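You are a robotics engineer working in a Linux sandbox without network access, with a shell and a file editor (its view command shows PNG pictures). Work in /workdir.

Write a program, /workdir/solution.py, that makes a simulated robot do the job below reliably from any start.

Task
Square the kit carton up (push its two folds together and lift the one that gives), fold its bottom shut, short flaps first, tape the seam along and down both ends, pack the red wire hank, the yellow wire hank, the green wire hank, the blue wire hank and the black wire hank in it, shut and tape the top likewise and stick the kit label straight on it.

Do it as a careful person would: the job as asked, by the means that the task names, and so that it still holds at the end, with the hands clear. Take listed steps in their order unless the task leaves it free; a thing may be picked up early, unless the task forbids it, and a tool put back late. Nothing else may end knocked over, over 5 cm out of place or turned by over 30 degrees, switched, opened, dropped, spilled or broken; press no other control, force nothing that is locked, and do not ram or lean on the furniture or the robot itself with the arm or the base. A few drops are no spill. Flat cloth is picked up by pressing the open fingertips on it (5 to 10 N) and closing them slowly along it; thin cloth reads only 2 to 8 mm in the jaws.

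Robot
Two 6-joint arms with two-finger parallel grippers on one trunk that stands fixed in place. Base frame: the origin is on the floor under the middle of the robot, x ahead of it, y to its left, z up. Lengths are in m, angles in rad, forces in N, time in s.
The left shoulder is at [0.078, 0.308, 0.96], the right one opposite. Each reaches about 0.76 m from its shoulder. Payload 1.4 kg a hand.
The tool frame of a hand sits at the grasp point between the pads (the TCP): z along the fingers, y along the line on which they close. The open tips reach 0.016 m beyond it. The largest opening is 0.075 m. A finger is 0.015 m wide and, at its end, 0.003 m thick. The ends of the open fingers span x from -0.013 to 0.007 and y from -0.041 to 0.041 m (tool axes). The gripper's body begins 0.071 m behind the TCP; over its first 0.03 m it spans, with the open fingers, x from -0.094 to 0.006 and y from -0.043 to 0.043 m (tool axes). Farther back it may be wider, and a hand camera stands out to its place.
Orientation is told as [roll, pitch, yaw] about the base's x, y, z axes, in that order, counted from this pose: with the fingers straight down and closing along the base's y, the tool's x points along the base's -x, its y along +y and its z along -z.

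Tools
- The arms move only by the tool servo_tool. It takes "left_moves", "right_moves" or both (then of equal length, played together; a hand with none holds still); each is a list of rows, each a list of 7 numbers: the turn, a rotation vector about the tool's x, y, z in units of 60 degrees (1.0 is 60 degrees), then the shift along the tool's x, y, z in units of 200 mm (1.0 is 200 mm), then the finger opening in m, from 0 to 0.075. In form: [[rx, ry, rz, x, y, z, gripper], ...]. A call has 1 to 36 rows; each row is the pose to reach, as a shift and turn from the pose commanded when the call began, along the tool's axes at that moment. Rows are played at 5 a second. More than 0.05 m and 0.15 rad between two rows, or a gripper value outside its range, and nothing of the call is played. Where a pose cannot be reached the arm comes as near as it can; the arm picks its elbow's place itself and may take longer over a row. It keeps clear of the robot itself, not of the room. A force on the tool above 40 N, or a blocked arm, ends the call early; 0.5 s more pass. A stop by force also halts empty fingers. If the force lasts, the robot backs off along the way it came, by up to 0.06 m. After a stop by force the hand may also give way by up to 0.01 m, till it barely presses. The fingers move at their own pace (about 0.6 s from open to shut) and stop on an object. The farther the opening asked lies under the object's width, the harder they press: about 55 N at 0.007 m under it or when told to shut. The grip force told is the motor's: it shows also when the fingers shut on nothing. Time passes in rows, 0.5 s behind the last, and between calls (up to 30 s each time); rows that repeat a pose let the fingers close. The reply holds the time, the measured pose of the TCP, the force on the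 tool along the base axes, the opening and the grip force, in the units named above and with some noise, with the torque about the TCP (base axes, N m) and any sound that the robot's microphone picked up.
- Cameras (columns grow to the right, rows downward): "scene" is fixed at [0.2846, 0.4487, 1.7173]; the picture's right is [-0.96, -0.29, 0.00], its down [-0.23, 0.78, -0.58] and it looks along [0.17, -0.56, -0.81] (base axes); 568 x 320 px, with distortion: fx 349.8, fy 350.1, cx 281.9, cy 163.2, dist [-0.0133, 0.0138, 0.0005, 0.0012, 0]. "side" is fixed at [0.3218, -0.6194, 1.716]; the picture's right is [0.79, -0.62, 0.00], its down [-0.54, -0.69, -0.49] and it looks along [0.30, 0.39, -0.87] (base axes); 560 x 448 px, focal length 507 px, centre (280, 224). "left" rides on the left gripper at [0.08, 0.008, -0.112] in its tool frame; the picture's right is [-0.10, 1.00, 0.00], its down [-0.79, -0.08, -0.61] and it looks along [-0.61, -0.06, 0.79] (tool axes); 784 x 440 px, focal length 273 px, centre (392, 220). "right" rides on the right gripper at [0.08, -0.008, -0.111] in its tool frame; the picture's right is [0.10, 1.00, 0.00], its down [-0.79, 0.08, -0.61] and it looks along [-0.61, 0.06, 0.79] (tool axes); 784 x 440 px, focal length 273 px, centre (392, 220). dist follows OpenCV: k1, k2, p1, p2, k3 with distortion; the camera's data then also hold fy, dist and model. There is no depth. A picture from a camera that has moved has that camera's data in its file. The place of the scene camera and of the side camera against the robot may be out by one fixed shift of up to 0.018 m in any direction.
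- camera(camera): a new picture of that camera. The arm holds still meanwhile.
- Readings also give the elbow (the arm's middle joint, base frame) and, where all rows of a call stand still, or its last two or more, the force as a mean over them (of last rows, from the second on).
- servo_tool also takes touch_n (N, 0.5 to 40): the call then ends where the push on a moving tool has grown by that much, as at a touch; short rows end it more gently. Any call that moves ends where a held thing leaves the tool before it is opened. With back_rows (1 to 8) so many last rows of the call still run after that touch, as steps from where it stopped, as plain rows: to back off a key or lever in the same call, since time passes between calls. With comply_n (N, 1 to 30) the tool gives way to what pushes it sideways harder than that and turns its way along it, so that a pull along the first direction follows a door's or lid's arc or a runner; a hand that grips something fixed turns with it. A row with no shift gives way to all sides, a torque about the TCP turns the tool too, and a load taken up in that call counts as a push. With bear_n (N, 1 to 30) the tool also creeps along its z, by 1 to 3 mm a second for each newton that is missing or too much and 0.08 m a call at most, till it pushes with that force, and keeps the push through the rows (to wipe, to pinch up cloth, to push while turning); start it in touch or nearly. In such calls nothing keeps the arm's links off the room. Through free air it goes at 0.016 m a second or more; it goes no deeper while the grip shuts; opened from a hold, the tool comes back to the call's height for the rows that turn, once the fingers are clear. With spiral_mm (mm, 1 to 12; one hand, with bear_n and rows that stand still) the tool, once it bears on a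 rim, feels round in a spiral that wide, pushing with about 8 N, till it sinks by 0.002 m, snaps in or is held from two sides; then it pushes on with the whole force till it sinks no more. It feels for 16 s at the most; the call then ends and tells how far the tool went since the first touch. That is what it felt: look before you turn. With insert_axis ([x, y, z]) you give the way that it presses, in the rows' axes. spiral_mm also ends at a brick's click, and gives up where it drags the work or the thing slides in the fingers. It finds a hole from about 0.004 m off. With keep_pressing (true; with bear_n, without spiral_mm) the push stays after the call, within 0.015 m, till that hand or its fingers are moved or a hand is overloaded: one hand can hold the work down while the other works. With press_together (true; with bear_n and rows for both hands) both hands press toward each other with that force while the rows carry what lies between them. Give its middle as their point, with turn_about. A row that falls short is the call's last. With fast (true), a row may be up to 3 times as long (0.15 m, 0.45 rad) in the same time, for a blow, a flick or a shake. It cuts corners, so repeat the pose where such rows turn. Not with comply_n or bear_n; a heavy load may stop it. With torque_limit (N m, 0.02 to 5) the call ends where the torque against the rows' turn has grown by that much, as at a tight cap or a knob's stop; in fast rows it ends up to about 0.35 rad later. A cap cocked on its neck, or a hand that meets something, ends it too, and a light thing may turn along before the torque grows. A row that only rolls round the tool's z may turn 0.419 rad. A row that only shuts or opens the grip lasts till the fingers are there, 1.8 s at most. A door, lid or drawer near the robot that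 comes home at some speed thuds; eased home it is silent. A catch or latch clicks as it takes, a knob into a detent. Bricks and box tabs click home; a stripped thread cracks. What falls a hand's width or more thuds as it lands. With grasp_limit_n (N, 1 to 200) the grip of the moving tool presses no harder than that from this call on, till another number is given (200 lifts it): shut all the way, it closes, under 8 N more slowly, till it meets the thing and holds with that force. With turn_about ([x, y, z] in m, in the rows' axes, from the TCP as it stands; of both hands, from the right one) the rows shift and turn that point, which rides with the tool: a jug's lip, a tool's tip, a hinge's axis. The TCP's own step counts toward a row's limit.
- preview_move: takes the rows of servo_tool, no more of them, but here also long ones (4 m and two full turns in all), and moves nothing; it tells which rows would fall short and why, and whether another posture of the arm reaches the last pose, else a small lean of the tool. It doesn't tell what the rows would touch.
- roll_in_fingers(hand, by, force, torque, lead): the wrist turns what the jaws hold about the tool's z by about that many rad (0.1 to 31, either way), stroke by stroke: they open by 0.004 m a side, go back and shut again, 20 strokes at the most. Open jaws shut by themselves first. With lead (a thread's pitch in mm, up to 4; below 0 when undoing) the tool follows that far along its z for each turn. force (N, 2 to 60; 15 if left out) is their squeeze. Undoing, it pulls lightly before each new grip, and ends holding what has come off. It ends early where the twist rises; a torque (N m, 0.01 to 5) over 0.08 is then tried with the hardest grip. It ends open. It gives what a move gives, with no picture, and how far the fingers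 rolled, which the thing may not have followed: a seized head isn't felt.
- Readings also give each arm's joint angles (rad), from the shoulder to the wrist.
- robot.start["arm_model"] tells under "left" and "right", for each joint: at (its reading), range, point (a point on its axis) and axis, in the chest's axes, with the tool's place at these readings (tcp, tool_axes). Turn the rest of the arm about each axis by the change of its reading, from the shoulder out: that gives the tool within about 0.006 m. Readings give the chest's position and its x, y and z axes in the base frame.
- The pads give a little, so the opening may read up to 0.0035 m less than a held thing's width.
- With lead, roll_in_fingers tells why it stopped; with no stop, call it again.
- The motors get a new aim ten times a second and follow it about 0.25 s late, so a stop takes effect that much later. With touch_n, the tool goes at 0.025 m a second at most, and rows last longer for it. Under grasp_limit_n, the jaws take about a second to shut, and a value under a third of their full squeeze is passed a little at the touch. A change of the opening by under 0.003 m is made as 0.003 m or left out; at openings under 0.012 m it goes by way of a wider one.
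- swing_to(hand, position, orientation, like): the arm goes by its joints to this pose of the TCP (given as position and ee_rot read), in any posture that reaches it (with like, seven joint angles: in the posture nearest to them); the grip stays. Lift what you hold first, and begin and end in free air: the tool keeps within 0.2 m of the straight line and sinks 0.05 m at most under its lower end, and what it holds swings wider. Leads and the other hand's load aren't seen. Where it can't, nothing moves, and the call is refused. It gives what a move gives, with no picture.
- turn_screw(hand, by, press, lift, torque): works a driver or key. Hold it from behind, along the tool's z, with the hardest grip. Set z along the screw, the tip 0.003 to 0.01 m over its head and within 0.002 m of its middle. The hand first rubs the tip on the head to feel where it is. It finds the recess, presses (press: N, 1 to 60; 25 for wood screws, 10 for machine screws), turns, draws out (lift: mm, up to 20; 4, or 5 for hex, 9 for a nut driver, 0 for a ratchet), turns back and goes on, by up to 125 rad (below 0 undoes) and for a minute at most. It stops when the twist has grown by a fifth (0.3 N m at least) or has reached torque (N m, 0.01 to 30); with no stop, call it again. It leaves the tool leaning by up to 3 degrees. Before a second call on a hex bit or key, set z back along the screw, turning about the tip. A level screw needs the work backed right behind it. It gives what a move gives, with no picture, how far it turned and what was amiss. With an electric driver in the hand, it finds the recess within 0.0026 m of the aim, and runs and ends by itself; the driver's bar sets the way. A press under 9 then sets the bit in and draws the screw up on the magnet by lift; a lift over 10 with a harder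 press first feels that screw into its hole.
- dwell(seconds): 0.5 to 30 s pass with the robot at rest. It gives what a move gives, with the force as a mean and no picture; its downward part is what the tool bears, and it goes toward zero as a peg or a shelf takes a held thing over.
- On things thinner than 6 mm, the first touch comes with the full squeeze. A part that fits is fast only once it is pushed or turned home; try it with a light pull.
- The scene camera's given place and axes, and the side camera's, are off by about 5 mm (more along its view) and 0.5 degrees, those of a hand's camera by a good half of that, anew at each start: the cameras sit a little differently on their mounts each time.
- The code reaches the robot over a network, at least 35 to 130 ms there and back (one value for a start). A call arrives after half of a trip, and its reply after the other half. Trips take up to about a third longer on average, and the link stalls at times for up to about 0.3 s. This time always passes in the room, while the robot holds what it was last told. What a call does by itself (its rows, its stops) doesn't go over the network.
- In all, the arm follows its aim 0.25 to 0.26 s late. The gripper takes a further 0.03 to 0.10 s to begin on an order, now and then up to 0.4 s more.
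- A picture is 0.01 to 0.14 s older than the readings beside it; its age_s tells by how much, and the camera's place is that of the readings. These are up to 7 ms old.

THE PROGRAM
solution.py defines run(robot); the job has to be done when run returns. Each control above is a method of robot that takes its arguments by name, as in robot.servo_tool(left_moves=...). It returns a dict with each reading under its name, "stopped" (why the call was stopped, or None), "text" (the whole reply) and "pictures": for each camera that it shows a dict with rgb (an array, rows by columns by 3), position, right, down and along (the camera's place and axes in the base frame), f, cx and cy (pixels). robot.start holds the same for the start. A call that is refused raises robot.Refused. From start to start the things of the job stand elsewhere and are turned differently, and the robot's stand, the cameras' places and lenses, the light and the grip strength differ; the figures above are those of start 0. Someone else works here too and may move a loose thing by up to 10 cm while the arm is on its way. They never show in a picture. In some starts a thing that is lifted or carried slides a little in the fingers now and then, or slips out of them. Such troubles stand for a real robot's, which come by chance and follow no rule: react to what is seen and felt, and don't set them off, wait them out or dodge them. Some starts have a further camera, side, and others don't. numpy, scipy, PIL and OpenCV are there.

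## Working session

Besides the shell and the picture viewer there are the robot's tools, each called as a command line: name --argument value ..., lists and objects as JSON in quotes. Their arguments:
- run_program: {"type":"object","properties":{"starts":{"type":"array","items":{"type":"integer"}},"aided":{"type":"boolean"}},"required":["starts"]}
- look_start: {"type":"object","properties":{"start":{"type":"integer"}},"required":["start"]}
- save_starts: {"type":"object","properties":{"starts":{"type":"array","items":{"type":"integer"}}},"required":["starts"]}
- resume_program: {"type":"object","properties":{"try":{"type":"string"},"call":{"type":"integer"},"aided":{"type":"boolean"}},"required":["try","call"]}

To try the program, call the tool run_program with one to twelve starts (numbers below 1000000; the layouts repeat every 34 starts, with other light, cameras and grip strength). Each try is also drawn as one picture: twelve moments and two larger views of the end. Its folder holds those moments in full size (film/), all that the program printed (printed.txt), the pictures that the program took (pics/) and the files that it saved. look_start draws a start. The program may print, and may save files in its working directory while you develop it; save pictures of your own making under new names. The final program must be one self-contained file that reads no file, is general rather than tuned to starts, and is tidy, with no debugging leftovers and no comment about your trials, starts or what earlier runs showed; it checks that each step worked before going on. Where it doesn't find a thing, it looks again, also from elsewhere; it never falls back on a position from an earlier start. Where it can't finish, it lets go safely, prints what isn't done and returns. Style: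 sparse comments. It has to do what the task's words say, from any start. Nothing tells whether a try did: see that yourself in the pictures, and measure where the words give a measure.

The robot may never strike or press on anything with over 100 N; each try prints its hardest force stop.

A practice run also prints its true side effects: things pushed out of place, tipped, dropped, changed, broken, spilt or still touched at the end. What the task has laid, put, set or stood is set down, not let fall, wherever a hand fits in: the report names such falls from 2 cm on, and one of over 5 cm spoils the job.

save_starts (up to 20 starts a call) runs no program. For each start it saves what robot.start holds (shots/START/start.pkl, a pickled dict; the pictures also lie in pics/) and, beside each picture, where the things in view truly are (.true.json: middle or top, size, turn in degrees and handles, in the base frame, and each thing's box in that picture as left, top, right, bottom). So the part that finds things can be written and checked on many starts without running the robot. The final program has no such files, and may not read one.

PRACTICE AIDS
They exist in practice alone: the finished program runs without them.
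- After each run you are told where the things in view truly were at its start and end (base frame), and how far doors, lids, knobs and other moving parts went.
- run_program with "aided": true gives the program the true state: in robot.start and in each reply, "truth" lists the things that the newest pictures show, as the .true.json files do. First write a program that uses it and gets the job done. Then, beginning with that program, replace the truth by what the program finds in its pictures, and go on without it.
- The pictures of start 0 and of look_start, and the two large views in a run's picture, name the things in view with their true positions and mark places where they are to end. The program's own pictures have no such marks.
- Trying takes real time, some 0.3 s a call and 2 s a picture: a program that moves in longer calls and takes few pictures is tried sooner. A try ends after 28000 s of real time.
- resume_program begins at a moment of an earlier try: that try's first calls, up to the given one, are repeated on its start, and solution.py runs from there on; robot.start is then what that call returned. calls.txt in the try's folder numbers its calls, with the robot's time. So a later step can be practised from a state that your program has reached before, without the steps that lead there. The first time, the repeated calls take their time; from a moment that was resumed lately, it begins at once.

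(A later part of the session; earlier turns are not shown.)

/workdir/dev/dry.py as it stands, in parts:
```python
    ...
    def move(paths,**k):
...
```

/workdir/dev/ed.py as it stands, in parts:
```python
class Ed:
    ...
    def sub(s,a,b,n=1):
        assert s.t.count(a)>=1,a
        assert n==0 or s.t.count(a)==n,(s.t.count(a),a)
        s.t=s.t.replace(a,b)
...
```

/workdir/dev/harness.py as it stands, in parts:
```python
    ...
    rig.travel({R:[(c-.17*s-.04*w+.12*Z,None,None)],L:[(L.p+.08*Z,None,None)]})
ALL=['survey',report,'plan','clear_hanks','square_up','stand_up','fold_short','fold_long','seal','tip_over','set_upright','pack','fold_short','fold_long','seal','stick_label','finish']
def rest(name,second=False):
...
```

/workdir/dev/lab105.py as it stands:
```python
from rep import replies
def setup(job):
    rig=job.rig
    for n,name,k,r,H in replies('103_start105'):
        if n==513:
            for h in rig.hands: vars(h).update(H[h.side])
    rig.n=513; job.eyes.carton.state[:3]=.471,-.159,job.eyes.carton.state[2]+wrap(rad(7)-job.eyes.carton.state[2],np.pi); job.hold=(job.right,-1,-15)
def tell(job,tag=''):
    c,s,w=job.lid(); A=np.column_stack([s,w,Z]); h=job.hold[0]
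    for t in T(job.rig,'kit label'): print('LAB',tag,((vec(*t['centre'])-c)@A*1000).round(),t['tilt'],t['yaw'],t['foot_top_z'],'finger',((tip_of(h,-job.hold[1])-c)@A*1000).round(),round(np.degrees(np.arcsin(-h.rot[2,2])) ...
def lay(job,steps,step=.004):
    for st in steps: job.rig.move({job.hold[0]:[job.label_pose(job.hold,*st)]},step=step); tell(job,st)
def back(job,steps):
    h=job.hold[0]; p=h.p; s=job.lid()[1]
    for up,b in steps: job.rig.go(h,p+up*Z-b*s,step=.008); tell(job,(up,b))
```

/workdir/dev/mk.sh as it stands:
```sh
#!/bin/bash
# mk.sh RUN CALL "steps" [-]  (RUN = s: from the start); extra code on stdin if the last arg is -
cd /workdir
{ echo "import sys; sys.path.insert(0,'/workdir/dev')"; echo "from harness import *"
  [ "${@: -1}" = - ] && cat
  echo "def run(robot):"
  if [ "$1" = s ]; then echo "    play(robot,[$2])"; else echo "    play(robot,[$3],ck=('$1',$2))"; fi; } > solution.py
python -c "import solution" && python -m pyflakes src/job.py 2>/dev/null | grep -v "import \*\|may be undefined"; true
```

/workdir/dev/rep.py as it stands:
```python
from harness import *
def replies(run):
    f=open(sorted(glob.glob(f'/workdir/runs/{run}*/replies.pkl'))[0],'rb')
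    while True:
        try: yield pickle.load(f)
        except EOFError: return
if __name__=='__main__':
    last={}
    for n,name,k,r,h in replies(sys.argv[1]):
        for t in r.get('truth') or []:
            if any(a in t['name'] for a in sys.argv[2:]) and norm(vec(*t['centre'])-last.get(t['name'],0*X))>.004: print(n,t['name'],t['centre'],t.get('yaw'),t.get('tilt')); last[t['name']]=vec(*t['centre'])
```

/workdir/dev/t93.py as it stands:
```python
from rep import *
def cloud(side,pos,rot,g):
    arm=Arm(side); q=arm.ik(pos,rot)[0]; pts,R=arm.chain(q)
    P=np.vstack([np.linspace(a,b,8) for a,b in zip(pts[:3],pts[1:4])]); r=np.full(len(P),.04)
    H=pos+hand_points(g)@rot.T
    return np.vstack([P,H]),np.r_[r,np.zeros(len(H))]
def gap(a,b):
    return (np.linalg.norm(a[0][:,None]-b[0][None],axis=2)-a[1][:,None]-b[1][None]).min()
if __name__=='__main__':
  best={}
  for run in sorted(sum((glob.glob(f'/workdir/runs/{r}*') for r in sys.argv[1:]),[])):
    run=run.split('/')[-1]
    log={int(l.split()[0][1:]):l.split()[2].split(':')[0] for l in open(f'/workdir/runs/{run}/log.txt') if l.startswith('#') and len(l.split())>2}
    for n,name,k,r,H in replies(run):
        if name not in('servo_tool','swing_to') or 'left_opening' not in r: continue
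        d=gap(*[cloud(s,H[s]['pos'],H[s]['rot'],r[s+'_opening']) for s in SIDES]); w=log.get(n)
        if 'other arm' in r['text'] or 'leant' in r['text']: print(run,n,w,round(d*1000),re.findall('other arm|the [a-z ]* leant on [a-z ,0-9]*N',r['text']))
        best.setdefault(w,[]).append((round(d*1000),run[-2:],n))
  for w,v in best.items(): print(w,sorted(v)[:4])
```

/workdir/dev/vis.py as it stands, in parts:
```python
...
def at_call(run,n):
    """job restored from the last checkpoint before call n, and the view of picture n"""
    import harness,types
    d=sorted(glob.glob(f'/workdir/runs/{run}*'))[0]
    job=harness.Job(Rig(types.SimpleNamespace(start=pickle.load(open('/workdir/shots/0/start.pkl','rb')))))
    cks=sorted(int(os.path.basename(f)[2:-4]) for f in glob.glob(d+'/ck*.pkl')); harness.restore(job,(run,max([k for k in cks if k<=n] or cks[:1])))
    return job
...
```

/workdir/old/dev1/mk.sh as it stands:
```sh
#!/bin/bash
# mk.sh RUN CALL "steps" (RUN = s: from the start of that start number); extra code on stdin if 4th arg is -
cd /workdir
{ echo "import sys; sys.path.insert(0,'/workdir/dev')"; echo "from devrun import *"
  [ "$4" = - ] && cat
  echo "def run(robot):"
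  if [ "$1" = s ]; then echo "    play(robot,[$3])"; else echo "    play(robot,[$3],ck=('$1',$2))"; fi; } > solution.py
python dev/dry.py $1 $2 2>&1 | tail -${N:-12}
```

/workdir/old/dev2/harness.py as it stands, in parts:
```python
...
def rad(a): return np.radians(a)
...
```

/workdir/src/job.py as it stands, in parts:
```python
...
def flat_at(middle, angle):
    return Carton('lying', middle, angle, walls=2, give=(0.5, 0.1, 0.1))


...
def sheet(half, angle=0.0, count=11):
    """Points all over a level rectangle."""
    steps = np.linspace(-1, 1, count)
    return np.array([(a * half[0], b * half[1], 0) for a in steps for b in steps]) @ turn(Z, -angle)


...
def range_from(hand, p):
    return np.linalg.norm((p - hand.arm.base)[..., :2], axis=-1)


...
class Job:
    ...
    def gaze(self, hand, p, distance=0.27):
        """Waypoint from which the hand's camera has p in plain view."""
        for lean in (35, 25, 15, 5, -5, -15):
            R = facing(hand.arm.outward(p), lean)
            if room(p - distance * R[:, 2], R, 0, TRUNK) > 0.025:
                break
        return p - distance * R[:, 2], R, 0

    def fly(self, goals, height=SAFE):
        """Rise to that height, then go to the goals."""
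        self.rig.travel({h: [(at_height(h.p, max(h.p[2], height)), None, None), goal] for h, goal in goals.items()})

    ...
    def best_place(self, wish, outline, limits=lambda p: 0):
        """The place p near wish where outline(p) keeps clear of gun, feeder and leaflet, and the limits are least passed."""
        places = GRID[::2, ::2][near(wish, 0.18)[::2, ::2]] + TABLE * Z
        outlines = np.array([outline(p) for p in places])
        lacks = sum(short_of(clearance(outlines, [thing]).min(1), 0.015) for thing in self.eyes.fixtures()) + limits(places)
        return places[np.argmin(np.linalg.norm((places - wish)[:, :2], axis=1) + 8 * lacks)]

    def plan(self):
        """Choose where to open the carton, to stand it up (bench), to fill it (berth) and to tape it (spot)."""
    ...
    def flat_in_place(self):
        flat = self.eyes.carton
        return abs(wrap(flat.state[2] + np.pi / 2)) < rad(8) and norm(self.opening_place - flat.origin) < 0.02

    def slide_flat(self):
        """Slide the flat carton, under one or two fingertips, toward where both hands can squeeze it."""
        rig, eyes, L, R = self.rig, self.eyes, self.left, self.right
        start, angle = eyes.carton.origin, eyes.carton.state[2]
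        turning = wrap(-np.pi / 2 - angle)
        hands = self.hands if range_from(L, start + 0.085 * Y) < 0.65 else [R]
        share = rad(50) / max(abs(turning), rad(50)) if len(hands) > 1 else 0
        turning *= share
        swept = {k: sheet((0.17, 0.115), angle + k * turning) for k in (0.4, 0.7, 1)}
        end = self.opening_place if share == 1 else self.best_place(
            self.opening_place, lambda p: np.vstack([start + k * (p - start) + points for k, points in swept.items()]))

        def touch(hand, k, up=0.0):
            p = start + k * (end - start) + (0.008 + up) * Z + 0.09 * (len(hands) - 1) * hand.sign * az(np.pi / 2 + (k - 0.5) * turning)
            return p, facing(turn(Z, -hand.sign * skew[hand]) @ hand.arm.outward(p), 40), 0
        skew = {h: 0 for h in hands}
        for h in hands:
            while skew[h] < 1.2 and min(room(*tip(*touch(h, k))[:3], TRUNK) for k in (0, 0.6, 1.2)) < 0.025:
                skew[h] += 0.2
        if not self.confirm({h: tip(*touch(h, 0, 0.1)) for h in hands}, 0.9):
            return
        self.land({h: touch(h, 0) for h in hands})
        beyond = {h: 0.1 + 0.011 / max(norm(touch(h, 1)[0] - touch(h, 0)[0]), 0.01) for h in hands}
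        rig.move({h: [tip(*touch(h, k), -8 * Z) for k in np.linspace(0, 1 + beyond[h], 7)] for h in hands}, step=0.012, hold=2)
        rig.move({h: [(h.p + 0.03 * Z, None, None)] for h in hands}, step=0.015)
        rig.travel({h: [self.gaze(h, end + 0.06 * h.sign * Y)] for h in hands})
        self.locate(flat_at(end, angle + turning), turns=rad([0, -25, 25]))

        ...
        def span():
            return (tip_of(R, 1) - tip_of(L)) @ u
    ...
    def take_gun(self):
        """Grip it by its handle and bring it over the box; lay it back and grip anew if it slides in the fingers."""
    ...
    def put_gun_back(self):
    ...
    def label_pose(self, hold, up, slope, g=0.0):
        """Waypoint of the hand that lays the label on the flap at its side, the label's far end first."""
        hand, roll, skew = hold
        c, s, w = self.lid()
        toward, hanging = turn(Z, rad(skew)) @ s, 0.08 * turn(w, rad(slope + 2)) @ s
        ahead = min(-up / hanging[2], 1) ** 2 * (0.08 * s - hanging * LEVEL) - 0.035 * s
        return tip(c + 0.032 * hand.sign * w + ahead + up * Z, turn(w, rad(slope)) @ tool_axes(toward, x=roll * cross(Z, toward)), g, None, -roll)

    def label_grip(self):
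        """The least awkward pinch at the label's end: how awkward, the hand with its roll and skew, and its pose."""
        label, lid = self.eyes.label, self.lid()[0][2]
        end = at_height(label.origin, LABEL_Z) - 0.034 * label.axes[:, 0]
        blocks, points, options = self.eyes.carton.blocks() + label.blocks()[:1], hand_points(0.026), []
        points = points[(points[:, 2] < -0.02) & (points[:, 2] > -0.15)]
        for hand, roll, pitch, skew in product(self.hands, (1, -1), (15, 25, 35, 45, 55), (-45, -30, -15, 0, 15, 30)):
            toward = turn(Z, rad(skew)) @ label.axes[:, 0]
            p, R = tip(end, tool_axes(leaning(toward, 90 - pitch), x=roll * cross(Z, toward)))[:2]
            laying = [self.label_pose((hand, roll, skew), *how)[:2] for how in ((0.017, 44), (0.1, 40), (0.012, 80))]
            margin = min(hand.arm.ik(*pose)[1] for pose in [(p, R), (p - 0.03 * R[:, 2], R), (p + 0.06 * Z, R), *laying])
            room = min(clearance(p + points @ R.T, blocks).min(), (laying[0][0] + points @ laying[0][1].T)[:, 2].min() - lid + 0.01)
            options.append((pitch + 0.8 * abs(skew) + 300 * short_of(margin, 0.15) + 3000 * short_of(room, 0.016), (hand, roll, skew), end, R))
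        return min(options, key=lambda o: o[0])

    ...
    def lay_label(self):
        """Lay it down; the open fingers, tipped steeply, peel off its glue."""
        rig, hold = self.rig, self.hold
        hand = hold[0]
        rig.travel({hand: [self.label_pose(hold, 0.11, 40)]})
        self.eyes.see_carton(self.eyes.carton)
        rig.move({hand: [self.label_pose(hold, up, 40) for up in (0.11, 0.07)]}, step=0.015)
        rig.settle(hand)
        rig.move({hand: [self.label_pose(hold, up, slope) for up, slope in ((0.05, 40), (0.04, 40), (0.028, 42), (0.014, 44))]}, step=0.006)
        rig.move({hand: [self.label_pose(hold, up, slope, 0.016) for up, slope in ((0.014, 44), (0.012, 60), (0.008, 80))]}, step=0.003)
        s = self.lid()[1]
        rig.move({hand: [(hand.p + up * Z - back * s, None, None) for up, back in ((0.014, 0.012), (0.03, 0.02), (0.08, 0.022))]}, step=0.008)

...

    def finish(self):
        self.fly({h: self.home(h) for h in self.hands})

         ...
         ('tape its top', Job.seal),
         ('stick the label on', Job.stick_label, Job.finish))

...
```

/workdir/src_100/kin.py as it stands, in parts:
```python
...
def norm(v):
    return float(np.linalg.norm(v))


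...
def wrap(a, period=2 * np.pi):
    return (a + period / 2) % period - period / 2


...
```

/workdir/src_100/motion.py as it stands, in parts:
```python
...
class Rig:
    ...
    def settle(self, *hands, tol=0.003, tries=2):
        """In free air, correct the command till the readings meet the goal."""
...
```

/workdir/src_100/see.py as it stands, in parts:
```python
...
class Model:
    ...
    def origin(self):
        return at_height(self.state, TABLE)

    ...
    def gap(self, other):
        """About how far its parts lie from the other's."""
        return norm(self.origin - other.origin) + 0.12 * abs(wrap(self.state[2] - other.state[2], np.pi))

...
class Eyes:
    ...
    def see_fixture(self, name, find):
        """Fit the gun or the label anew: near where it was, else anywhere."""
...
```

```bash
cd /workdir; grep "LAB\|STOP\|heard" runs/104_start105/log.txt | cut -c1-200; cd dev; grep "cam " ../runs/104_start105/log.txt; python - <<'E'
from rep import *
for n,name,k,r,H in replies('104_start105'):
    if n in (516,): print([t for t in r['truth'] if 'label' in t['name'] or 'tape' in t['name']])
E
```

```text
LAB  [  1. -38.  10.] 3 -86.0 [0.835, 0.858] finger [-34. -32.  15.] 42
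LAB (0.014, 44, 0.016) [  0. -37.   8.] 1 -87.0 [0.835, 0.854] finger [-35. -32.  12.] 43
LAB (0.013, 52, 0.016) [  2. -35.   9.] 0 -87.0 [0.835, 0.856] finger [-34. -32.  13.] 49
LAB (0.012, 60, 0.016) [  2. -35.  10.] 0 -87.0 [0.835, 0.857] finger [-33. -29.  13.] 57
LAB (0.011, 66, 0.016) [  3. -36.  11.] 0 -87.0 [0.835, 0.859] finger [-31. -30.  13.] 61
LAB (0.01, 73, 0.016) [  3. -36.  10.] 0 -87.0 [0.835, 0.858] finger [-32. -31.  11.] 67
LAB (0.008, 80, 0.016) [  3. -36.  10.] 0 -87.0 [0.835, 0.858] finger [-34. -30.   9.] 72
LAB (0, 0.006) [ -1. -35.   5.] 0 -87.0 [0.835, 0.847] finger [-43. -31.   6.] 72
LAB (0, 0.012) [ -2. -35.  -1.] 0 -87.0 [0.835, 0.835] finger [-49. -32.   6.] 72
LAB (0, 0.02) [ -2. -35.  -1.] 0 -87.0 [0.835, 0.835] finger [-57. -31.   6.] 72
LAB (0, 0.03) [ -2. -35.  -1.] 0 -87.0 [0.835, 0.835] finger [-66. -31.   5.] 72
LAB (0.02, 0.03) [ -2. -35.  -1.] 0 -87.0 [0.835, 0.835] finger [-66. -30.  25.] 72
LAB (0.08, 0.03) [ -2. -35.  -1.] 0 -87.0 [0.835, 0.835] finger [-64. -30.  86.] 72
#523 cam scene
#524 cam side
#525 cam right
[{'name': 'kit label', 'centre': [0.477, -0.197, 0.846], 'size': [0.056, 0.09, 0.0], 'yaw': -86.0, 'tilt': 3, 'foot_top_z': [0.835, 0.858]}]
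```

```bash
cd /workdir; (cat dev/lab105.py; cat <<'E'
def lab(job):
    rig,hold=job.rig,job.hold; hand=hold[0]
    rig.move({hand: [job.label_pose(hold, up, 40) for up in (0.11, 0.07)]}, step=0.015); rig.settle(hand)
    rig.move({hand: [job.label_pose(hold, up, slope) for up, slope in ((0.05, 40), (0.04, 40), (0.028, 42), (0.014, 44))]}, step=0.006); tell(job)
    rig.move({hand: [job.label_pose(hold, up, slope, 0.016) for up, slope in ((0.014, 44), (0.012, 60), (0.008, 80))]}, step=0.003); tell(job)
    back(job,[(0,.006),(0,.012),(0,.02),(0,.03),(.02,.03),(.08,.03)])
E
) | dev/mk.sh 103_start105 484 "setup,lab" -
```

```text
(no output)
```

resume_program --try "103_start105" --call 513 --aided true

```text
start 105: the program ran to its end; ended at 799 s after 9 calls; force stops 0; side effects: none; picture: runs/105_start105/film.png
truly, at the start (base frame, m): kit carton middle [0.485, -0.277, 0.742], turned -57.0 degrees; wire hank middle [0.402, -0.073, 0.753], turned -22.0 degrees; kit carton inside top [0.452, -0.298, 0.813], turned -57.0 degrees; wire hank middle [0.43, 0.107, 0.753], turned -36.0 degrees; wire hank middle [0.642, 0.151, 0.753], turned 54.0 degrees; wire hank middle [0.525, 0.229, 0.753], turned 86.0 degrees; wire hank middle [0.505, 0.007, 0.753], turned 0.0 degrees; kit label middle [0.631, -0.012, 0.815], turned -65.0 degrees; kit carton left bottom flap middle [0.404, -0.294, 0.748], turned to 0.0 degrees (shut 90.0, open 0.0); kit carton front bottom flap middle [0.417, -0.321, 0.742], turned to 0.0 degrees (shut 90.0, open 0.0); kit carton left wall middle [0.469, -0.252, 0.748], turned to 2.0 degrees (shut 90.0, open 0.0); kit carton left top flap middle [0.533, -0.209, 0.748], turned to 0.0 degrees (shut 90.0, open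 0.0); kit carton front top flap middle [0.553, -0.232, 0.742], turned to 0.0 degrees (shut 90.0, open 0.0); kit carton back bottom flap middle [0.494, -0.438, 0.751], turned to 0.0 degrees (shut 90.0, open 0.0); kit carton back wall middle [0.562, -0.394, 0.751], turned to 178.0 degrees (shut 90.0, open 0.0); label feeder middle [0.666, 0.003, 0.777], turned -65.0 degrees
truly, at the end (base frame, m): kit carton middle [0.466, -0.083, 0.787], turned 6.0 degrees; kit label middle [0.473, -0.195, 0.835], turned -87.0 degrees; kit carton left top flap middle [0.405, -0.163, 0.828], turned to 91.9 degrees (shut 90.0, open 0.0); kit carton back top flap middle [0.472, -0.191, 0.833], turned to 90.2 degrees (shut 90.0, open 0.0); kit carton front top flap middle [0.47, -0.118, 0.833], turned to 89.9 degrees (shut 90.0, open 0.0); kit carton left wall middle [0.37, -0.166, 0.787], turned to 92.4 degrees (shut 90.0, open 0.0); kit carton back wall middle [0.476, -0.226, 0.787], turned to 87.6 degrees (shut 90.0, open 0.0); kit carton right top flap middle [0.537, -0.146, 0.829], turned to 90.7 degrees (shut 90.0, open 0.0); kit carton front bottom flap middle [0.47, -0.118, 0.742], turned to 90.0 degrees (shut 90.0, open 0.0); kit carton right wall middle [0.572, -0.144, 0.787], turned to 92.4 degrees (shut 90.0, open 0.0); label feeder middle [0.666, 0.003, 0.777], turned -65.0 degrees; tote middle [0.568, 0.597, 0.782], turned -90.0 degrees
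truly, parts that move: kit carton left bottom flap turns from 90 (shut) to 0 (open) degrees: 0 at the start, 0 to 89.7 on the way, 89.7 at the end; kit carton front bottom flap turns from 90 (shut) to 0 (open) degrees: 0 at the start, 0 to 90 on the way, 90 at the end; kit carton left wall turns from 90 (shut) to 0 (open) degrees: 2 at the start, 2 to 92.4 on the way, 92.4 at the end; kit carton left top flap turns from 90 (shut) to 0 (open) degrees: 0 at the start, 0 to 92 on the way, 91.9 at the end; kit carton front top flap turns from 90 (shut) to 0 (open) degrees: 0 at the start, 0 to 89.9 on the way, 89.9 at the end; kit carton back bottom flap turns from 90 (shut) to 0 (open) degrees: 0 at the start, 0 to 0 on the way, 0 at the end; kit carton back wall turns from 90 (shut) to 0 (open) degrees: 178 at the start, 87.6 to 178 on the way, 87.6 at the end; kit carton back top flap turns from 90 (shut) to 0 (open) degrees: 90.3 at the start, 90.2 to 90.3 on the way, 90.2 at the end
```

```bash
cd /workdir; grep "LAB\|STOP\|heard" runs/105_start105/log.txt | cut -c1-200
```

```text
LAB  [  1. -40.  10.] 3 -86.0 [0.835, 0.858] finger [-34. -34.  15.] 42
LAB  [  3. -37.  10.] 0 -87.0 [0.835, 0.858] finger [-32. -31.   8.] 72
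LAB (0, 0.006) [ -1. -36.   5.] 0 -87.0 [0.835, 0.847] finger [-43. -32.   4.] 72
LAB (0, 0.012) [ -2. -36.  -1.] 0 -87.0 [0.835, 0.836] finger [-48. -32.   5.] 72
LAB (0, 0.02) [ -2. -36.  -1.] 0 -87.0 [0.835, 0.836] finger [-57. -30.   5.] 72
LAB (0, 0.03) [ -2. -36.  -1.] 0 -87.0 [0.835, 0.836] finger [-66. -33.   5.] 72
LAB (0.02, 0.03) [ -2. -36.  -1.] 0 -87.0 [0.835, 0.836] finger [-64. -30.  27.] 72
LAB (0.08, 0.03) [ -2. -36.  -1.] 0 -87.0 [0.835, 0.836] finger [-63. -30.  87.] 72
```

```bash
cd /workdir; (cat dev/lab105.py; cat <<'E'
def lab(job):
    rig,hold=job.rig,job.hold; hand=hold[0]
    rig.move({hand: [job.label_pose(hold, up, 40) for up in (0.11, 0.07)]}, step=0.015); rig.settle(hand)
    rig.move({hand: [job.label_pose(hold, up, slope) for up, slope in ((0.05, 40), (0.04, 40), (0.028, 42), (0.014, 44))]}, step=0.006); tell(job)
    rig.move({hand: [job.label_pose(hold, up, slope, 0.016) for up, slope in ((0.014, 44), (0.007, 44))]}, step=0.003); tell(job)
    back(job,[(0,.004),(0,.008),(0,.012),(0,.016),(0,.022),(0,.03),(.02,.03),(.08,.03)])
E
) | dev/mk.sh 103_start105 484 "setup,lab" -
```

```text
(no output)
```

resume_program --try "103_start105" --call 513 --aided true

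```text
start 105: the program ran to its end; ended at 801 s after 12 calls; force stops 0; side effects: none; picture: runs/106_start105/film.png
truly, at the start (base frame, m): kit carton middle [0.485, -0.277, 0.742], turned -57.0 degrees; wire hank middle [0.402, -0.073, 0.753], turned -22.0 degrees; kit carton inside top [0.452, -0.298, 0.813], turned -57.0 degrees; wire hank middle [0.43, 0.107, 0.753], turned -36.0 degrees; wire hank middle [0.642, 0.151, 0.753], turned 54.0 degrees; wire hank middle [0.525, 0.229, 0.753], turned 86.0 degrees; wire hank middle [0.505, 0.007, 0.753], turned 0.0 degrees; kit label middle [0.631, -0.012, 0.815], turned -65.0 degrees; kit carton left bottom flap middle [0.404, -0.294, 0.748], turned to 0.0 degrees (shut 90.0, open 0.0); kit carton front bottom flap middle [0.417, -0.321, 0.742], turned to 0.0 degrees (shut 90.0, open 0.0); kit carton left wall middle [0.469, -0.252, 0.748], turned to 2.0 degrees (shut 90.0, open 0.0); kit carton left top flap middle [0.533, -0.209, 0.748], turned to 0.0 degrees (shut 90.0, open 0.0); kit carton front top flap middle [0.553, -0.232, 0.742], turned to 0.0 degrees (shut 90.0, open 0.0); kit carton back bottom flap middle [0.494, -0.438, 0.751], turned to 0.0 degrees (shut 90.0, open 0.0); kit carton back wall middle [0.562, -0.394, 0.751], turned to 178.0 degrees (shut 90.0, open 0.0); label feeder middle [0.666, 0.003, 0.777], turned -65.0 degrees
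truly, at the end (base frame, m): kit carton middle [0.465, -0.086, 0.787], turned 7.0 degrees; kit label middle [0.473, -0.196, 0.835], turned -87.0 degrees; kit carton left top flap middle [0.405, -0.167, 0.828], turned to 91.9 degrees (shut 90.0, open 0.0); kit carton back top flap middle [0.472, -0.194, 0.833], turned to 90.2 degrees (shut 90.0, open 0.0); kit carton front top flap middle [0.469, -0.121, 0.833], turned to 89.9 degrees (shut 90.0, open 0.0); kit carton left wall middle [0.37, -0.17, 0.787], turned to 92.4 degrees (shut 90.0, open 0.0); kit carton back wall middle [0.476, -0.229, 0.787], turned to 87.6 degrees (shut 90.0, open 0.0); kit carton right top flap middle [0.536, -0.148, 0.829], turned to 90.7 degrees (shut 90.0, open 0.0); kit carton left bottom flap middle [0.405, -0.167, 0.745], turned to 89.7 degrees (shut 90.0, open 0.0); kit carton front bottom flap middle [0.469, -0.121, 0.742], turned to 90.0 degrees (shut 90.0, open 0.0); kit carton right wall middle [0.572, -0.145, 0.787], turned to 92.4 degrees (shut 90.0, open 0.0); label feeder middle [0.666, 0.003, 0.777], turned -65.0 degrees; tote middle [0.568, 0.597, 0.782], turned -90.0 degrees
truly, parts that move: kit carton left bottom flap turns from 90 (shut) to 0 (open) degrees: 0 at the start, 0 to 89.7 on the way, 89.7 at the end; kit carton front bottom flap turns from 90 (shut) to 0 (open) degrees: 0 at the start, 0 to 90 on the way, 90 at the end; kit carton left wall turns from 90 (shut) to 0 (open) degrees: 2 at the start, 2 to 92.4 on the way, 92.4 at the end; kit carton left top flap turns from 90 (shut) to 0 (open) degrees: 0 at the start, 0 to 92 on the way, 91.9 at the end; kit carton front top flap turns from 90 (shut) to 0 (open) degrees: 0 at the start, 0 to 89.9 on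 the way, 89.9 at the end; kit carton back bottom flap turns from 90 (shut) to 0 (open) degrees: 0 at the start, 0 to 0 on the way, 0 at the end; kit carton back wall turns from 90 (shut) to 0 (open) degrees: 178 at the start, 87.6 to 178 on the way, 87.6 at the end; kit carton back top flap turns from 90 (shut) to 0 (open) degrees: 90.3 at the start, 90.2 to 90.3 on the way, 90.2 at the end
```

```bash
cd /workdir; grep -o "^LAB.*\|STOP.*\|heard.*\|| C.*" runs/106_start105/log.txt | cut -c1-200
```

```text
LAB  [  1. -38.  10.] 3 -86.0 [0.835, 0.858] finger [-34. -32.  15.] 42
| C[0.465, -0.086, 0.787] yaw7.0 tilt90
LAB  [ -1. -37.   6.] 0 -87.0 [0.835, 0.85] finger [-35. -31.   6.] 42
LAB (0, 0.004) [ -2. -37.   5.] 0 -87.0 [0.835, 0.847] finger [-40. -32.   6.] 42
LAB (0, 0.008) [ -2. -37.   3.] 0 -87.0 [0.835, 0.844] finger [-43. -31.   6.] 42
LAB (0, 0.012) [ -3. -37.  -1.] 0 -87.0 [0.835, 0.836] finger [-47. -31.   5.] 42
LAB (0, 0.016) [ -3. -37.  -1.] 0 -87.0 [0.835, 0.836] finger [-51. -32.   5.] 42
LAB (0, 0.022) [ -3. -37.  -1.] 0 -87.0 [0.835, 0.836] finger [-57. -32.   6.] 42
LAB (0, 0.03) [ -3. -37.  -1.] 0 -87.0 [0.835, 0.836] finger [-64. -30.   8.] 42
LAB (0.02, 0.03) [ -3. -37.  -1.] 0 -87.0 [0.835, 0.836] finger [-65. -32.  28.] 42
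LAB (0.08, 0.03) [ -3. -37.  -1.] 0 -87.0 [0.835, 0.836] finger [-64. -31.  88.] 42
```

```bash
cd /workdir/dev; cp -r ../src ../src_103; python - <<'E'
from ed import Ed
with Ed('job.py') as e:
    e.sub('''"""Lay it down; the open fingers, tipped steeply, peel off its glue."""''','''"""Lay it down, then draw the open fingers back just over the lid, so that they slide off its glue."""''')
    e.sub("((0.014, 44), (0.012, 60), (0.008, 80))]}, step=0.003)", "((0.014, 44), (0.006, 52))]}, step=0.003)")
    e.sub("for up, back in ((0.014, 0.012), (0.03, 0.02), (0.08, 0.022))]}, step=0.008)", "for up, back in ((0, 0.028), (0.02, 0.034), (0.08, 0.034))]}, step=0.005)")
    e.sub("((0.017, 44), (0.1, 40), (0.012, 80))", "((0.017, 44), (0.1, 40), (0.006, 58))")
    e.span("        swept = {k: sheet((0.17, 0.115), angle + k * turning)", "\n        def touch(hand, k, up=0.0):",
'''        swept = [(k, sheet((0.17, 0.115), angle + k * (turning + stray))) for k in (0.4, 0.7, 1) for stray in rad([-8, 8])]
        end = self.best_place(self.opening_place, lambda p: np.vstack([start + k * (p - start) + points for k, points in swept]))
        if norm(end - start) < 0.02 and abs(turning) < rad(8):
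            end = self.opening_place
''')
    e.sub('''    def finish(self):
''','''    def return_gun(self):
        """Lay the gun back in its place if it slipped from the fingers and lies elsewhere."""
        for _ in range(3):
            if self.gun_fell:
                self.fly({self.right: self.gaze(self.right, self.gun_rest.origin, 0.33)})
                if self.eyes.see_fixture('gun', self.eyes.find_gun) and self.gun_rest.gap(self.eyes.gun) < 0.03:
                    return
                self.take_gun()
                self.put_gun_back()

    def finish(self):
''')
    e.sub("""('stick the label on', Job.stick_label, Job.finish))""","""('stick the label on', Job.stick_label),
         ('leave the tape gun in its place', Job.return_gun, Job.finish))""")
E
sed -i "s/'stick_label','finish'\]/'stick_label','return_gun','finish']/" harness.py
cat > t97.py <<'E'
from vis import *
from job import *
import re,io,contextlib
seen=set()
for run in sorted(sum((glob.glob(f'/workdir/runs/{r}*') for r in sys.argv[1:]),[]))[::-1]:
    run=run.split('/')[-1]; lay=int(run.split('start')[1])%34
    if lay in seen: continue
    seen.add(lay); J=at_call(run,1)
    with contextlib.redirect_stdout(io.StringIO()): J.plan()
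    o=f'{lay} place{J.opening_place[:2]} from{J.eyes.carton.origin[:2].round(2)} {np.degrees(J.eyes.carton.state[2]):.0f}'
    for i in range(6):
        if J.flat_in_place(): break
        start,angle=J.eyes.carton.origin,J.eyes.carton.state[2]; turning=wrap(-np.pi/2-angle)
        two=range_from(J.left,start+.085*Y)<.65; turning*=rad(50)/max(abs(turning),rad(50)) if two else 0
        swept = [(k, sheet((0.17, 0.115), angle + k * (turning + stray))) for k in (0.4, 0.7, 1) for stray in rad([-8, 8])]
        end = J.best_place(J.opening_place, lambda p: np.vstack([start + k * (p - start) + points for k, points in swept]))
        if norm(end - start) < 0.02 and abs(turning) < rad(8): end = J.opening_place
        J.eyes.carton=flat_at(end,angle+turning); o+=f" ->{1+two}h{((end-J.opening_place)[:2]*100).round().astype(int)}{np.degrees(wrap(angle+turning+np.pi/2)):.0f}"
        if lay==32 and i==0: J.eyes.carton=flat_at(vec(.412,-.236,TABLE),rad(-103))
    print(o)
E
python t97.py 103_ 100_ 099_ 098_ | sort -n
```

```text
0 place[ 0.44 -0.23] from[ 0.51 -0.37] -66 ->1h[0 0]24 ->2h[-1  0]0
1 place[ 0.37 -0.2 ] from[ 0.44 -0.12] -173 ->2h[1 0]-33 ->2h[0 0]0
2 place[ 0.45 -0.2 ] from[ 0.47 -0.27] -104 ->2h[0 0]0
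3 place[ 0.44 -0.23] from[ 0.52 -0.34] -57 ->1h[0 0]33 ->2h[0 0]0
4 place[ 0.44 -0.23] from[ 0.51 -0.34] -45 ->1h[0 0]45 ->2h[0 0]0
5 place[ 0.4  -0.17] from[ 0.54 -0.21] 4 ->1h[0 0]94 ->2h[0 0]44 ->2h[0 0]0
6 place[ 0.45 -0.24] from[ 0.5  -0.25] -99 ->2h[0 0]0
7 place[ 0.45 -0.23] from[ 0.43 -0.22] -88 ->2h[0 0]0
8 place[ 0.4  -0.23] from[ 0.39 -0.31] -93 ->2h[0 0]0
9 place[ 0.39 -0.18] from[ 0.49 -0.19] -86 ->2h[0 1]0
10 place[ 0.33 -0.23] from[ 0.4  -0.25] -4 ->2h[5 3]36 ->2h[-1 -3]0 ->2h[0 0]0
11 place[ 0.35 -0.23] from[ 0.33 -0.24] -100 ->2h[0 0]0
12 place[ 0.45 -0.18] from[ 0.42 -0.27] -101 ->2h[0 0]0
13 place[ 0.45 -0.23] from[ 0.46 -0.28] -104 ->2h[0 0]0
14 place[ 0.44 -0.24] from[ 0.41 -0.41] -128 ->1h[0 0]-38 ->2h[0 0]0
15 place[ 0.36 -0.23] from[ 0.4  -0.25] -90 ->2h[0 0]0
16 place[ 0.42 -0.23] from[ 0.45 -0.28] -86 ->2h[0 0]0
17 place[ 0.45 -0.23] from[ 0.49 -0.31] -96 ->1h[0 0]-6
18 place[ 0.45 -0.23] from[ 0.49 -0.37] -101 ->1h[-7 -4]-11 ->2h[-1  0]0
19 place[ 0.45 -0.23] from[ 0.5 -0.3] -76 ->1h[0 0]14 ->2h[0 0]0
20 place[ 0.42 -0.19] from[ 0.5 -0.2] -83 ->2h[0 0]0
21 place[ 0.41 -0.2 ] from[ 0.35 -0.18] -87 ->2h[-2  0]0 ->2h[0 0]0
22 place[ 0.45 -0.23] from[ 0.51 -0.22] -120 ->2h[0 0]0
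23 place[ 0.45 -0.26] from[ 0.42 -0.3 ] -88 ->2h[0 0]0
24 place[ 0.45 -0.23] from[ 0.54 -0.26] -78 ->1h[0 0]12 ->2h[0 0]0
25 place[ 0.42 -0.15] from[ 0.5 -0.2] -8 ->2h[0 0]32 ->2h[0 0]0
26 place[ 0.42 -0.28] from[ 0.44 -0.3 ] -80 ->1h[0 0]10 ->2h[-1  0]0
27 place[ 0.44 -0.25] from[ 0.41 -0.22] -98 ->2h[0 0]0
28 place[ 0.45 -0.23] from[ 0.44 -0.24] -100 ->2h[0 0]0
29 place[ 0.43 -0.19] from[ 0.49 -0.25] -101 ->2h[0 0]0
30 place[ 0.39 -0.2 ] from[ 0.45 -0.14] -60 ->2h[0 0]0
31 place[ 0.37 -0.2 ] from[ 0.46 -0.18] -115 ->2h[0 0]0
32 place[ 0.4 -0.2] from[ 0.41 -0.38] -88 ->1h[-2  0]2 ->2h[-5 -6]0 ->2h[-2 -1]0 ->2h[0 0]0
33 place[ 0.44 -0.23] from[ 0.35 -0.17] -79 ->2h[0 0]0
```

```bash
cd /workdir; dev/mk.sh s "*ALL"; cd dev; python dry.py 2>&1 | tail -3 | cut -c1-200
```

```text
31   Fsqueeze_open:377r=3 Fsqueeze_open:385r=3 Fsqueeze_open:395r=3 Fsqueeze_open:398r=3 Btape_near_half:757r=12 [ 0.47 -0.13]
32   Btape_near_half:759r=9 Btape_near_half:757r=9 [ 0.49 -0.21]
33   Fsqueeze_open:377r=3 Fsqueeze_open:385r=3 Fsqueeze_open:395r=3 Fsqueeze_open:398r=3 Btape_near_half:759r=10 Btape_near_half:757r=9 [ 0.47 -0.14]
```

run_program --starts '[100,109,110,111,112,113,114,115,116,117,118,119]' --aided true

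```text
start 100: the program ran to its end; ended at 926 s after 724 calls; force stops 0; side effects: none; picture: runs/107_start100/film.png
truly, at the start (base frame, m): kit carton middle [0.408, -0.311, 0.742], turned -88.0 degrees; wire hank middle [0.41, -0.151, 0.753], turned -46.0 degrees; kit carton inside top [0.369, -0.312, 0.813], turned -88.0 degrees; wire hank middle [0.303, 0.204, 0.753], turned 100.0 degrees; wire hank middle [0.423, -0.019, 0.753], turned -132.0 degrees; wire hank middle [0.438, 0.121, 0.753], turned 69.0 degrees; wire hank middle [0.306, -0.08, 0.753], turned 99.0 degrees; kit label middle [0.581, -0.04, 0.815], turned -118.0 degrees; kit carton left bottom flap middle [0.33, -0.284, 0.748], turned to 0.0 degrees (shut 90.0, open 0.0); kit carton front bottom flap middle [0.327, -0.314, 0.742], turned to 0.0 degrees (shut 90.0, open 0.0); kit carton left wall middle [0.407, -0.281, 0.748], turned to 2.0 degrees (shut 90.0, open 0.0); kit carton left top flap middle [0.485, -0.278, 0.748], turned to 0.0 degrees (shut 90.0, open 0.0); kit carton front top flap middle [0.49, -0.308, 0.742], turned to 0.0 degrees (shut 90.0, open 0.0); kit carton back bottom flap middle [0.332, -0.454, 0.751], turned to 0.0 degrees (shut 90.0, open 0.0); kit carton back wall middle [0.414, -0.451, 0.751], turned to 178.0 degrees (shut 90.0, open 0.0); tote middle [0.468, 0.597, 0.782], turned -90.0 degrees
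truly, at the end (base frame, m): kit carton middle [0.518, -0.245, 0.787], turned -8.0 degrees; wire hank middle [0.497, -0.269, 0.759], turned -112.0 degrees; kit carton inside top [0.508, -0.316, 0.748], turned -8.0 degrees; wire hank middle [0.457, -0.341, 0.76], turned 145.0 degrees; wire hank middle [0.547, -0.306, 0.756], turned 157.0 degrees; wire hank middle [0.508, -0.349, 0.758], turned 172.0 degrees; wire hank middle [0.488, -0.302, 0.766], turned 125.0 degrees; kit label middle [0.581, -0.04, 0.815], turned -118.0 degrees; kit carton front top flap middle [0.518, -0.247, 0.869], turned to 4.3 degrees (shut 90.0, open 0.0); kit carton back top flap middle [0.496, -0.359, 0.856], turned to 49.6 degrees (shut 90.0, open 0.0); kit carton left top flap middle [0.404, -0.301, 0.865], turned to -1.3 degrees (shut 90.0, open 0.0); kit carton right top flap middle [0.607, -0.33, 0.865], turned to -1.4 degrees (shut 90.0, open 0.0); kit carton back wall middle [0.492, -0.386, 0.787], turned to 87.8 degrees (shut 90.0, open 0.0); kit carton left wall middle [0.404, -0.301, 0.787], turned to 92.2 degrees (shut 90.0, open 0.0); kit carton right wall middle [0.606, -0.33, 0.787], turned to 92.2 degrees (shut 90.0, open 0.0); kit carton front bottom flap middle [0.513, -0.28, 0.742], turned to 90.0 degrees (shut 90.0, open 0.0)
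truly, parts that move: kit carton left bottom flap turns from 90 (shut) to 0 (open) degrees: 0 at the start, 0 to 156.7 on the way, 89.7 at the end; kit carton front bottom flap turns from 90 (shut) to 0 (open) degrees: 0 at the start, -0.1 to 90.4 on the way, 90 at the end; kit carton left wall turns from 90 (shut) to 0 (open) degrees: 2 at the start, 2 to 100.1 on the way, 92.2 at the end; kit carton left top flap turns from 90 (shut) to 0 (open) degrees: 0 at the start, -1.4 to 2.4 on the way, -1.3 at the end; kit carton front top flap turns from 90 (shut) to 0 (open) degrees: 0 at the start, -11.2 to 15.2 on the way, 4.3 at the end; kit carton back bottom flap turns from 90 (shut) to 0 (open) degrees: 0 at the start, -23.4 to 90.5 on the way, 90 at the end; kit carton back wall turns from 90 (shut) to 0 (open) degrees: 178 at the start, 45 to 178 on the way, 87.8 at the end; kit carton back top flap turns from 90 (shut) to 0 (open) degrees: 0 at the start, -0.6 to 94.3 on the way, 49.6 at the end
FAILED Failed('the box cannot be set in its place')

start 109: the program ran to its end; ended at 812 s after 528 calls; force stops 0; side effects: none; picture: runs/107_start109/film.png
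truly, at the start (base frame, m): kit carton middle [0.431, -0.15, 0.742], turned -88.0 degrees; wire hank middle [0.631, 0.073, 0.753], turned -67.0 degrees; kit carton inside top [0.391, -0.151, 0.813], turned -88.0 degrees; wire hank middle [0.364, 0.142, 0.753], turned 64.0 degrees; wire hank middle [0.417, 0.228, 0.753], turned 92.0 degrees; wire hank middle [0.385, 0.046, 0.753], turned 164.0 degrees; wire hank middle [0.515, 0.112, 0.753], turned -99.0 degrees; kit label middle [0.539, 0.246, 0.815], turned -77.0 degrees; kit carton left bottom flap middle [0.353, -0.123, 0.748], turned to 0.0 degrees (shut 90.0, open 0.0); kit carton front bottom flap middle [0.35, -0.153, 0.742], turned to 0.0 degrees (shut 90.0, open 0.0); kit carton left wall middle [0.43, -0.12, 0.748], turned to 2.0 degrees (shut 90.0, open 0.0); kit carton back bottom flap middle [0.355, -0.293, 0.751], turned to 0.0 degrees (shut 90.0, open 0.0); label feeder middle [0.576, 0.254, 0.777], turned -77.0 degrees; kit carton back wall middle [0.436, -0.29, 0.751], turned to 178.0 degrees (shut 90.0, open 0.0); kit carton left top flap middle [0.507, -0.117, 0.748], turned to 0.0 degrees (shut 90.0, open 0.0); kit carton front top flap middle [0.512, -0.147, 0.742], turned to 0.0 degrees (shut 90.0, open 0.0)
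truly, at the end (base frame, m): kit carton middle [0.442, -0.061, 0.787], turned 7.0 degrees; kit label middle [0.452, -0.171, 0.835], turned -83.0 degrees; kit carton left top flap middle [0.384, -0.141, 0.829], turned to 89.8 degrees (shut 90.0, open 0.0); kit carton back top flap middle [0.452, -0.169, 0.833], turned to 90.2 degrees (shut 90.0, open 0.0); kit carton left wall middle [0.348, -0.145, 0.787], turned to 91.4 degrees (shut 90.0, open 0.0); kit carton back wall middle [0.456, -0.204, 0.787], turned to 88.6 degrees (shut 90.0, open 0.0); kit carton front top flap middle [0.447, -0.096, 0.833], turned to 90.1 degrees (shut 90.0, open 0.0); kit carton right top flap middle [0.515, -0.123, 0.827], turned to 93.5 degrees (shut 90.0, open 0.0); label feeder middle [0.577, 0.254, 0.777], turned -77.0 degrees; red tape gun middle [0.571, -0.513, 0.769], turned 4.0 degrees
truly, parts that move: kit carton left bottom flap turns from 90 (shut) to 0 (open) degrees: 0 at the start, 0 to 154.6 on the way, 89.9 at the end; kit carton front bottom flap turns from 90 (shut) to 0 (open) degrees: 0 at the start, 0 to 90.4 on the way, 90 at the end; kit carton left wall turns from 90 (shut) to 0 (open) degrees: 2 at the start, 2 to 98.6 on the way, 91.4 at the end; kit carton back bottom flap turns from 90 (shut) to 0 (open) degrees: 0 at the start, -19.7 to 90.5 on the way, 90 at the end; kit carton back wall turns from 90 (shut) to 0 (open) degrees: 178 at the start, 45 to 178 on the way, 88.6 at the end; kit carton left top flap turns from 90 (shut) to 0 (open) degrees: 0 at the start, 0 to 151 on the way, 89.8 at the end; kit carton front top flap turns from 90 (shut) to 0 (open) degrees: 0 at the start, -1.5 to 90.5 on the way, 90.1 at the end; kit carton back top flap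 turns from 90 (shut) to 0 (open) degrees: 0 at the start, -1.9 to 90.5 on the way, 90.2 at the end

start 110: the program ran to its end; ended at 785 s after 531 calls; force stops 0; side effects: none; picture: runs/107_start110/film.png
truly, at the start (base frame, m): kit carton middle [0.395, -0.232, 0.742], turned -93.0 degrees; wire hank middle [0.335, -0.067, 0.753], turned 79.0 degrees; kit carton inside top [0.355, -0.23, 0.813], turned -93.0 degrees; wire hank middle [0.478, -0.025, 0.753], turned -72.0 degrees; wire hank middle [0.342, 0.157, 0.753], turned 16.0 degrees; wire hank middle [0.506, 0.178, 0.753], turned -42.0 degrees; wire hank middle [0.327, 0.05, 0.753], turned 0.0 degrees; kit label middle [0.583, 0.037, 0.815], turned -115.0 degrees; kit carton left wall middle [0.397, -0.202, 0.748], turned to 2.0 degrees (shut 90.0, open 0.0); kit carton left bottom flap middle [0.319, -0.198, 0.748], turned to 0.0 degrees (shut 90.0, open 0.0); kit carton front bottom flap middle [0.314, -0.228, 0.742], turned to 0.0 degrees (shut 90.0, open 0.0); kit carton left top flap middle [0.474, -0.207, 0.748], turned to 0.0 degrees (shut 90.0, open 0.0); kit carton front top flap middle [0.476, -0.237, 0.742], turned to 0.0 degrees (shut 90.0, open 0.0); kit carton back wall middle [0.386, -0.372, 0.751], turned to 178.0 degrees (shut 90.0, open 0.0); tote middle [0.468, 0.597, 0.782], turned -90.0 degrees; kit carton back bottom flap middle [0.305, -0.367, 0.751], turned to 0.0 degrees (shut 90.0, open 0.0)
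truly, at the end (base frame, m): kit carton middle [0.463, -0.084, 0.787], turned -13.0 degrees; kit label middle [0.436, -0.186, 0.835], turned -104.0 degrees; kit carton back top flap middle [0.435, -0.188, 0.833], turned to 90.3 degrees (shut 90.0, open 0.0); kit carton left top flap middle [0.381, -0.139, 0.829], turned to 90.0 degrees (shut 90.0, open 0.0); kit carton back wall middle [0.427, -0.223, 0.787], turned to 88.4 degrees (shut 90.0, open 0.0); kit carton left wall middle [0.346, -0.13, 0.787], turned to 91.6 degrees (shut 90.0, open 0.0); kit carton front top flap middle [0.455, -0.119, 0.833], turned to 90.1 degrees (shut 90.0, open 0.0); kit carton right top flap middle [0.51, -0.167, 0.828], turned to 91.3 degrees (shut 90.0, open 0.0); tote middle [0.468, 0.597, 0.782], turned -90.0 degrees; red tape gun middle [0.532, -0.561, 0.769], turned 6.0 degrees
truly, parts that move: kit carton left wall turns from 90 (shut) to 0 (open) degrees: 2 at the start, 2 to 100 on the way, 91.6 at the end; kit carton left bottom flap turns from 90 (shut) to 0 (open) degrees: 0 at the start, 0 to 156.6 on the way, 89.9 at the end; kit carton front bottom flap turns from 90 (shut) to 0 (open) degrees: 0 at the start, -0.2 to 90.4 on the way, 90 at the end; kit carton left top flap turns from 90 (shut) to 0 (open) degrees: 0 at the start, 0 to 149.5 on the way, 90 at the end; kit carton front top flap turns from 90 (shut) to 0 (open) degrees: 0 at the start, -1.5 to 90.4 on the way, 90.1 at the end; kit carton back wall turns from 90 (shut) to 0 (open) degrees: 178 at the start, 45 to 178 on the way, 88.4 at the end; kit carton back bottom flap turns from 90 (shut) to 0 (open) degrees: 0 at the start, -23.7 to 90.5 on the way, 90 at the end; kit carton back top flap turns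 from 90 (shut) to 0 (open) degrees: 0 at the start, -1.9 to 90.4 on the way, 90.3 at the end

start 111: the program ran to its end; ended at 789 s after 526 calls; force stops 0; side effects: none; picture: runs/107_start111/film.png
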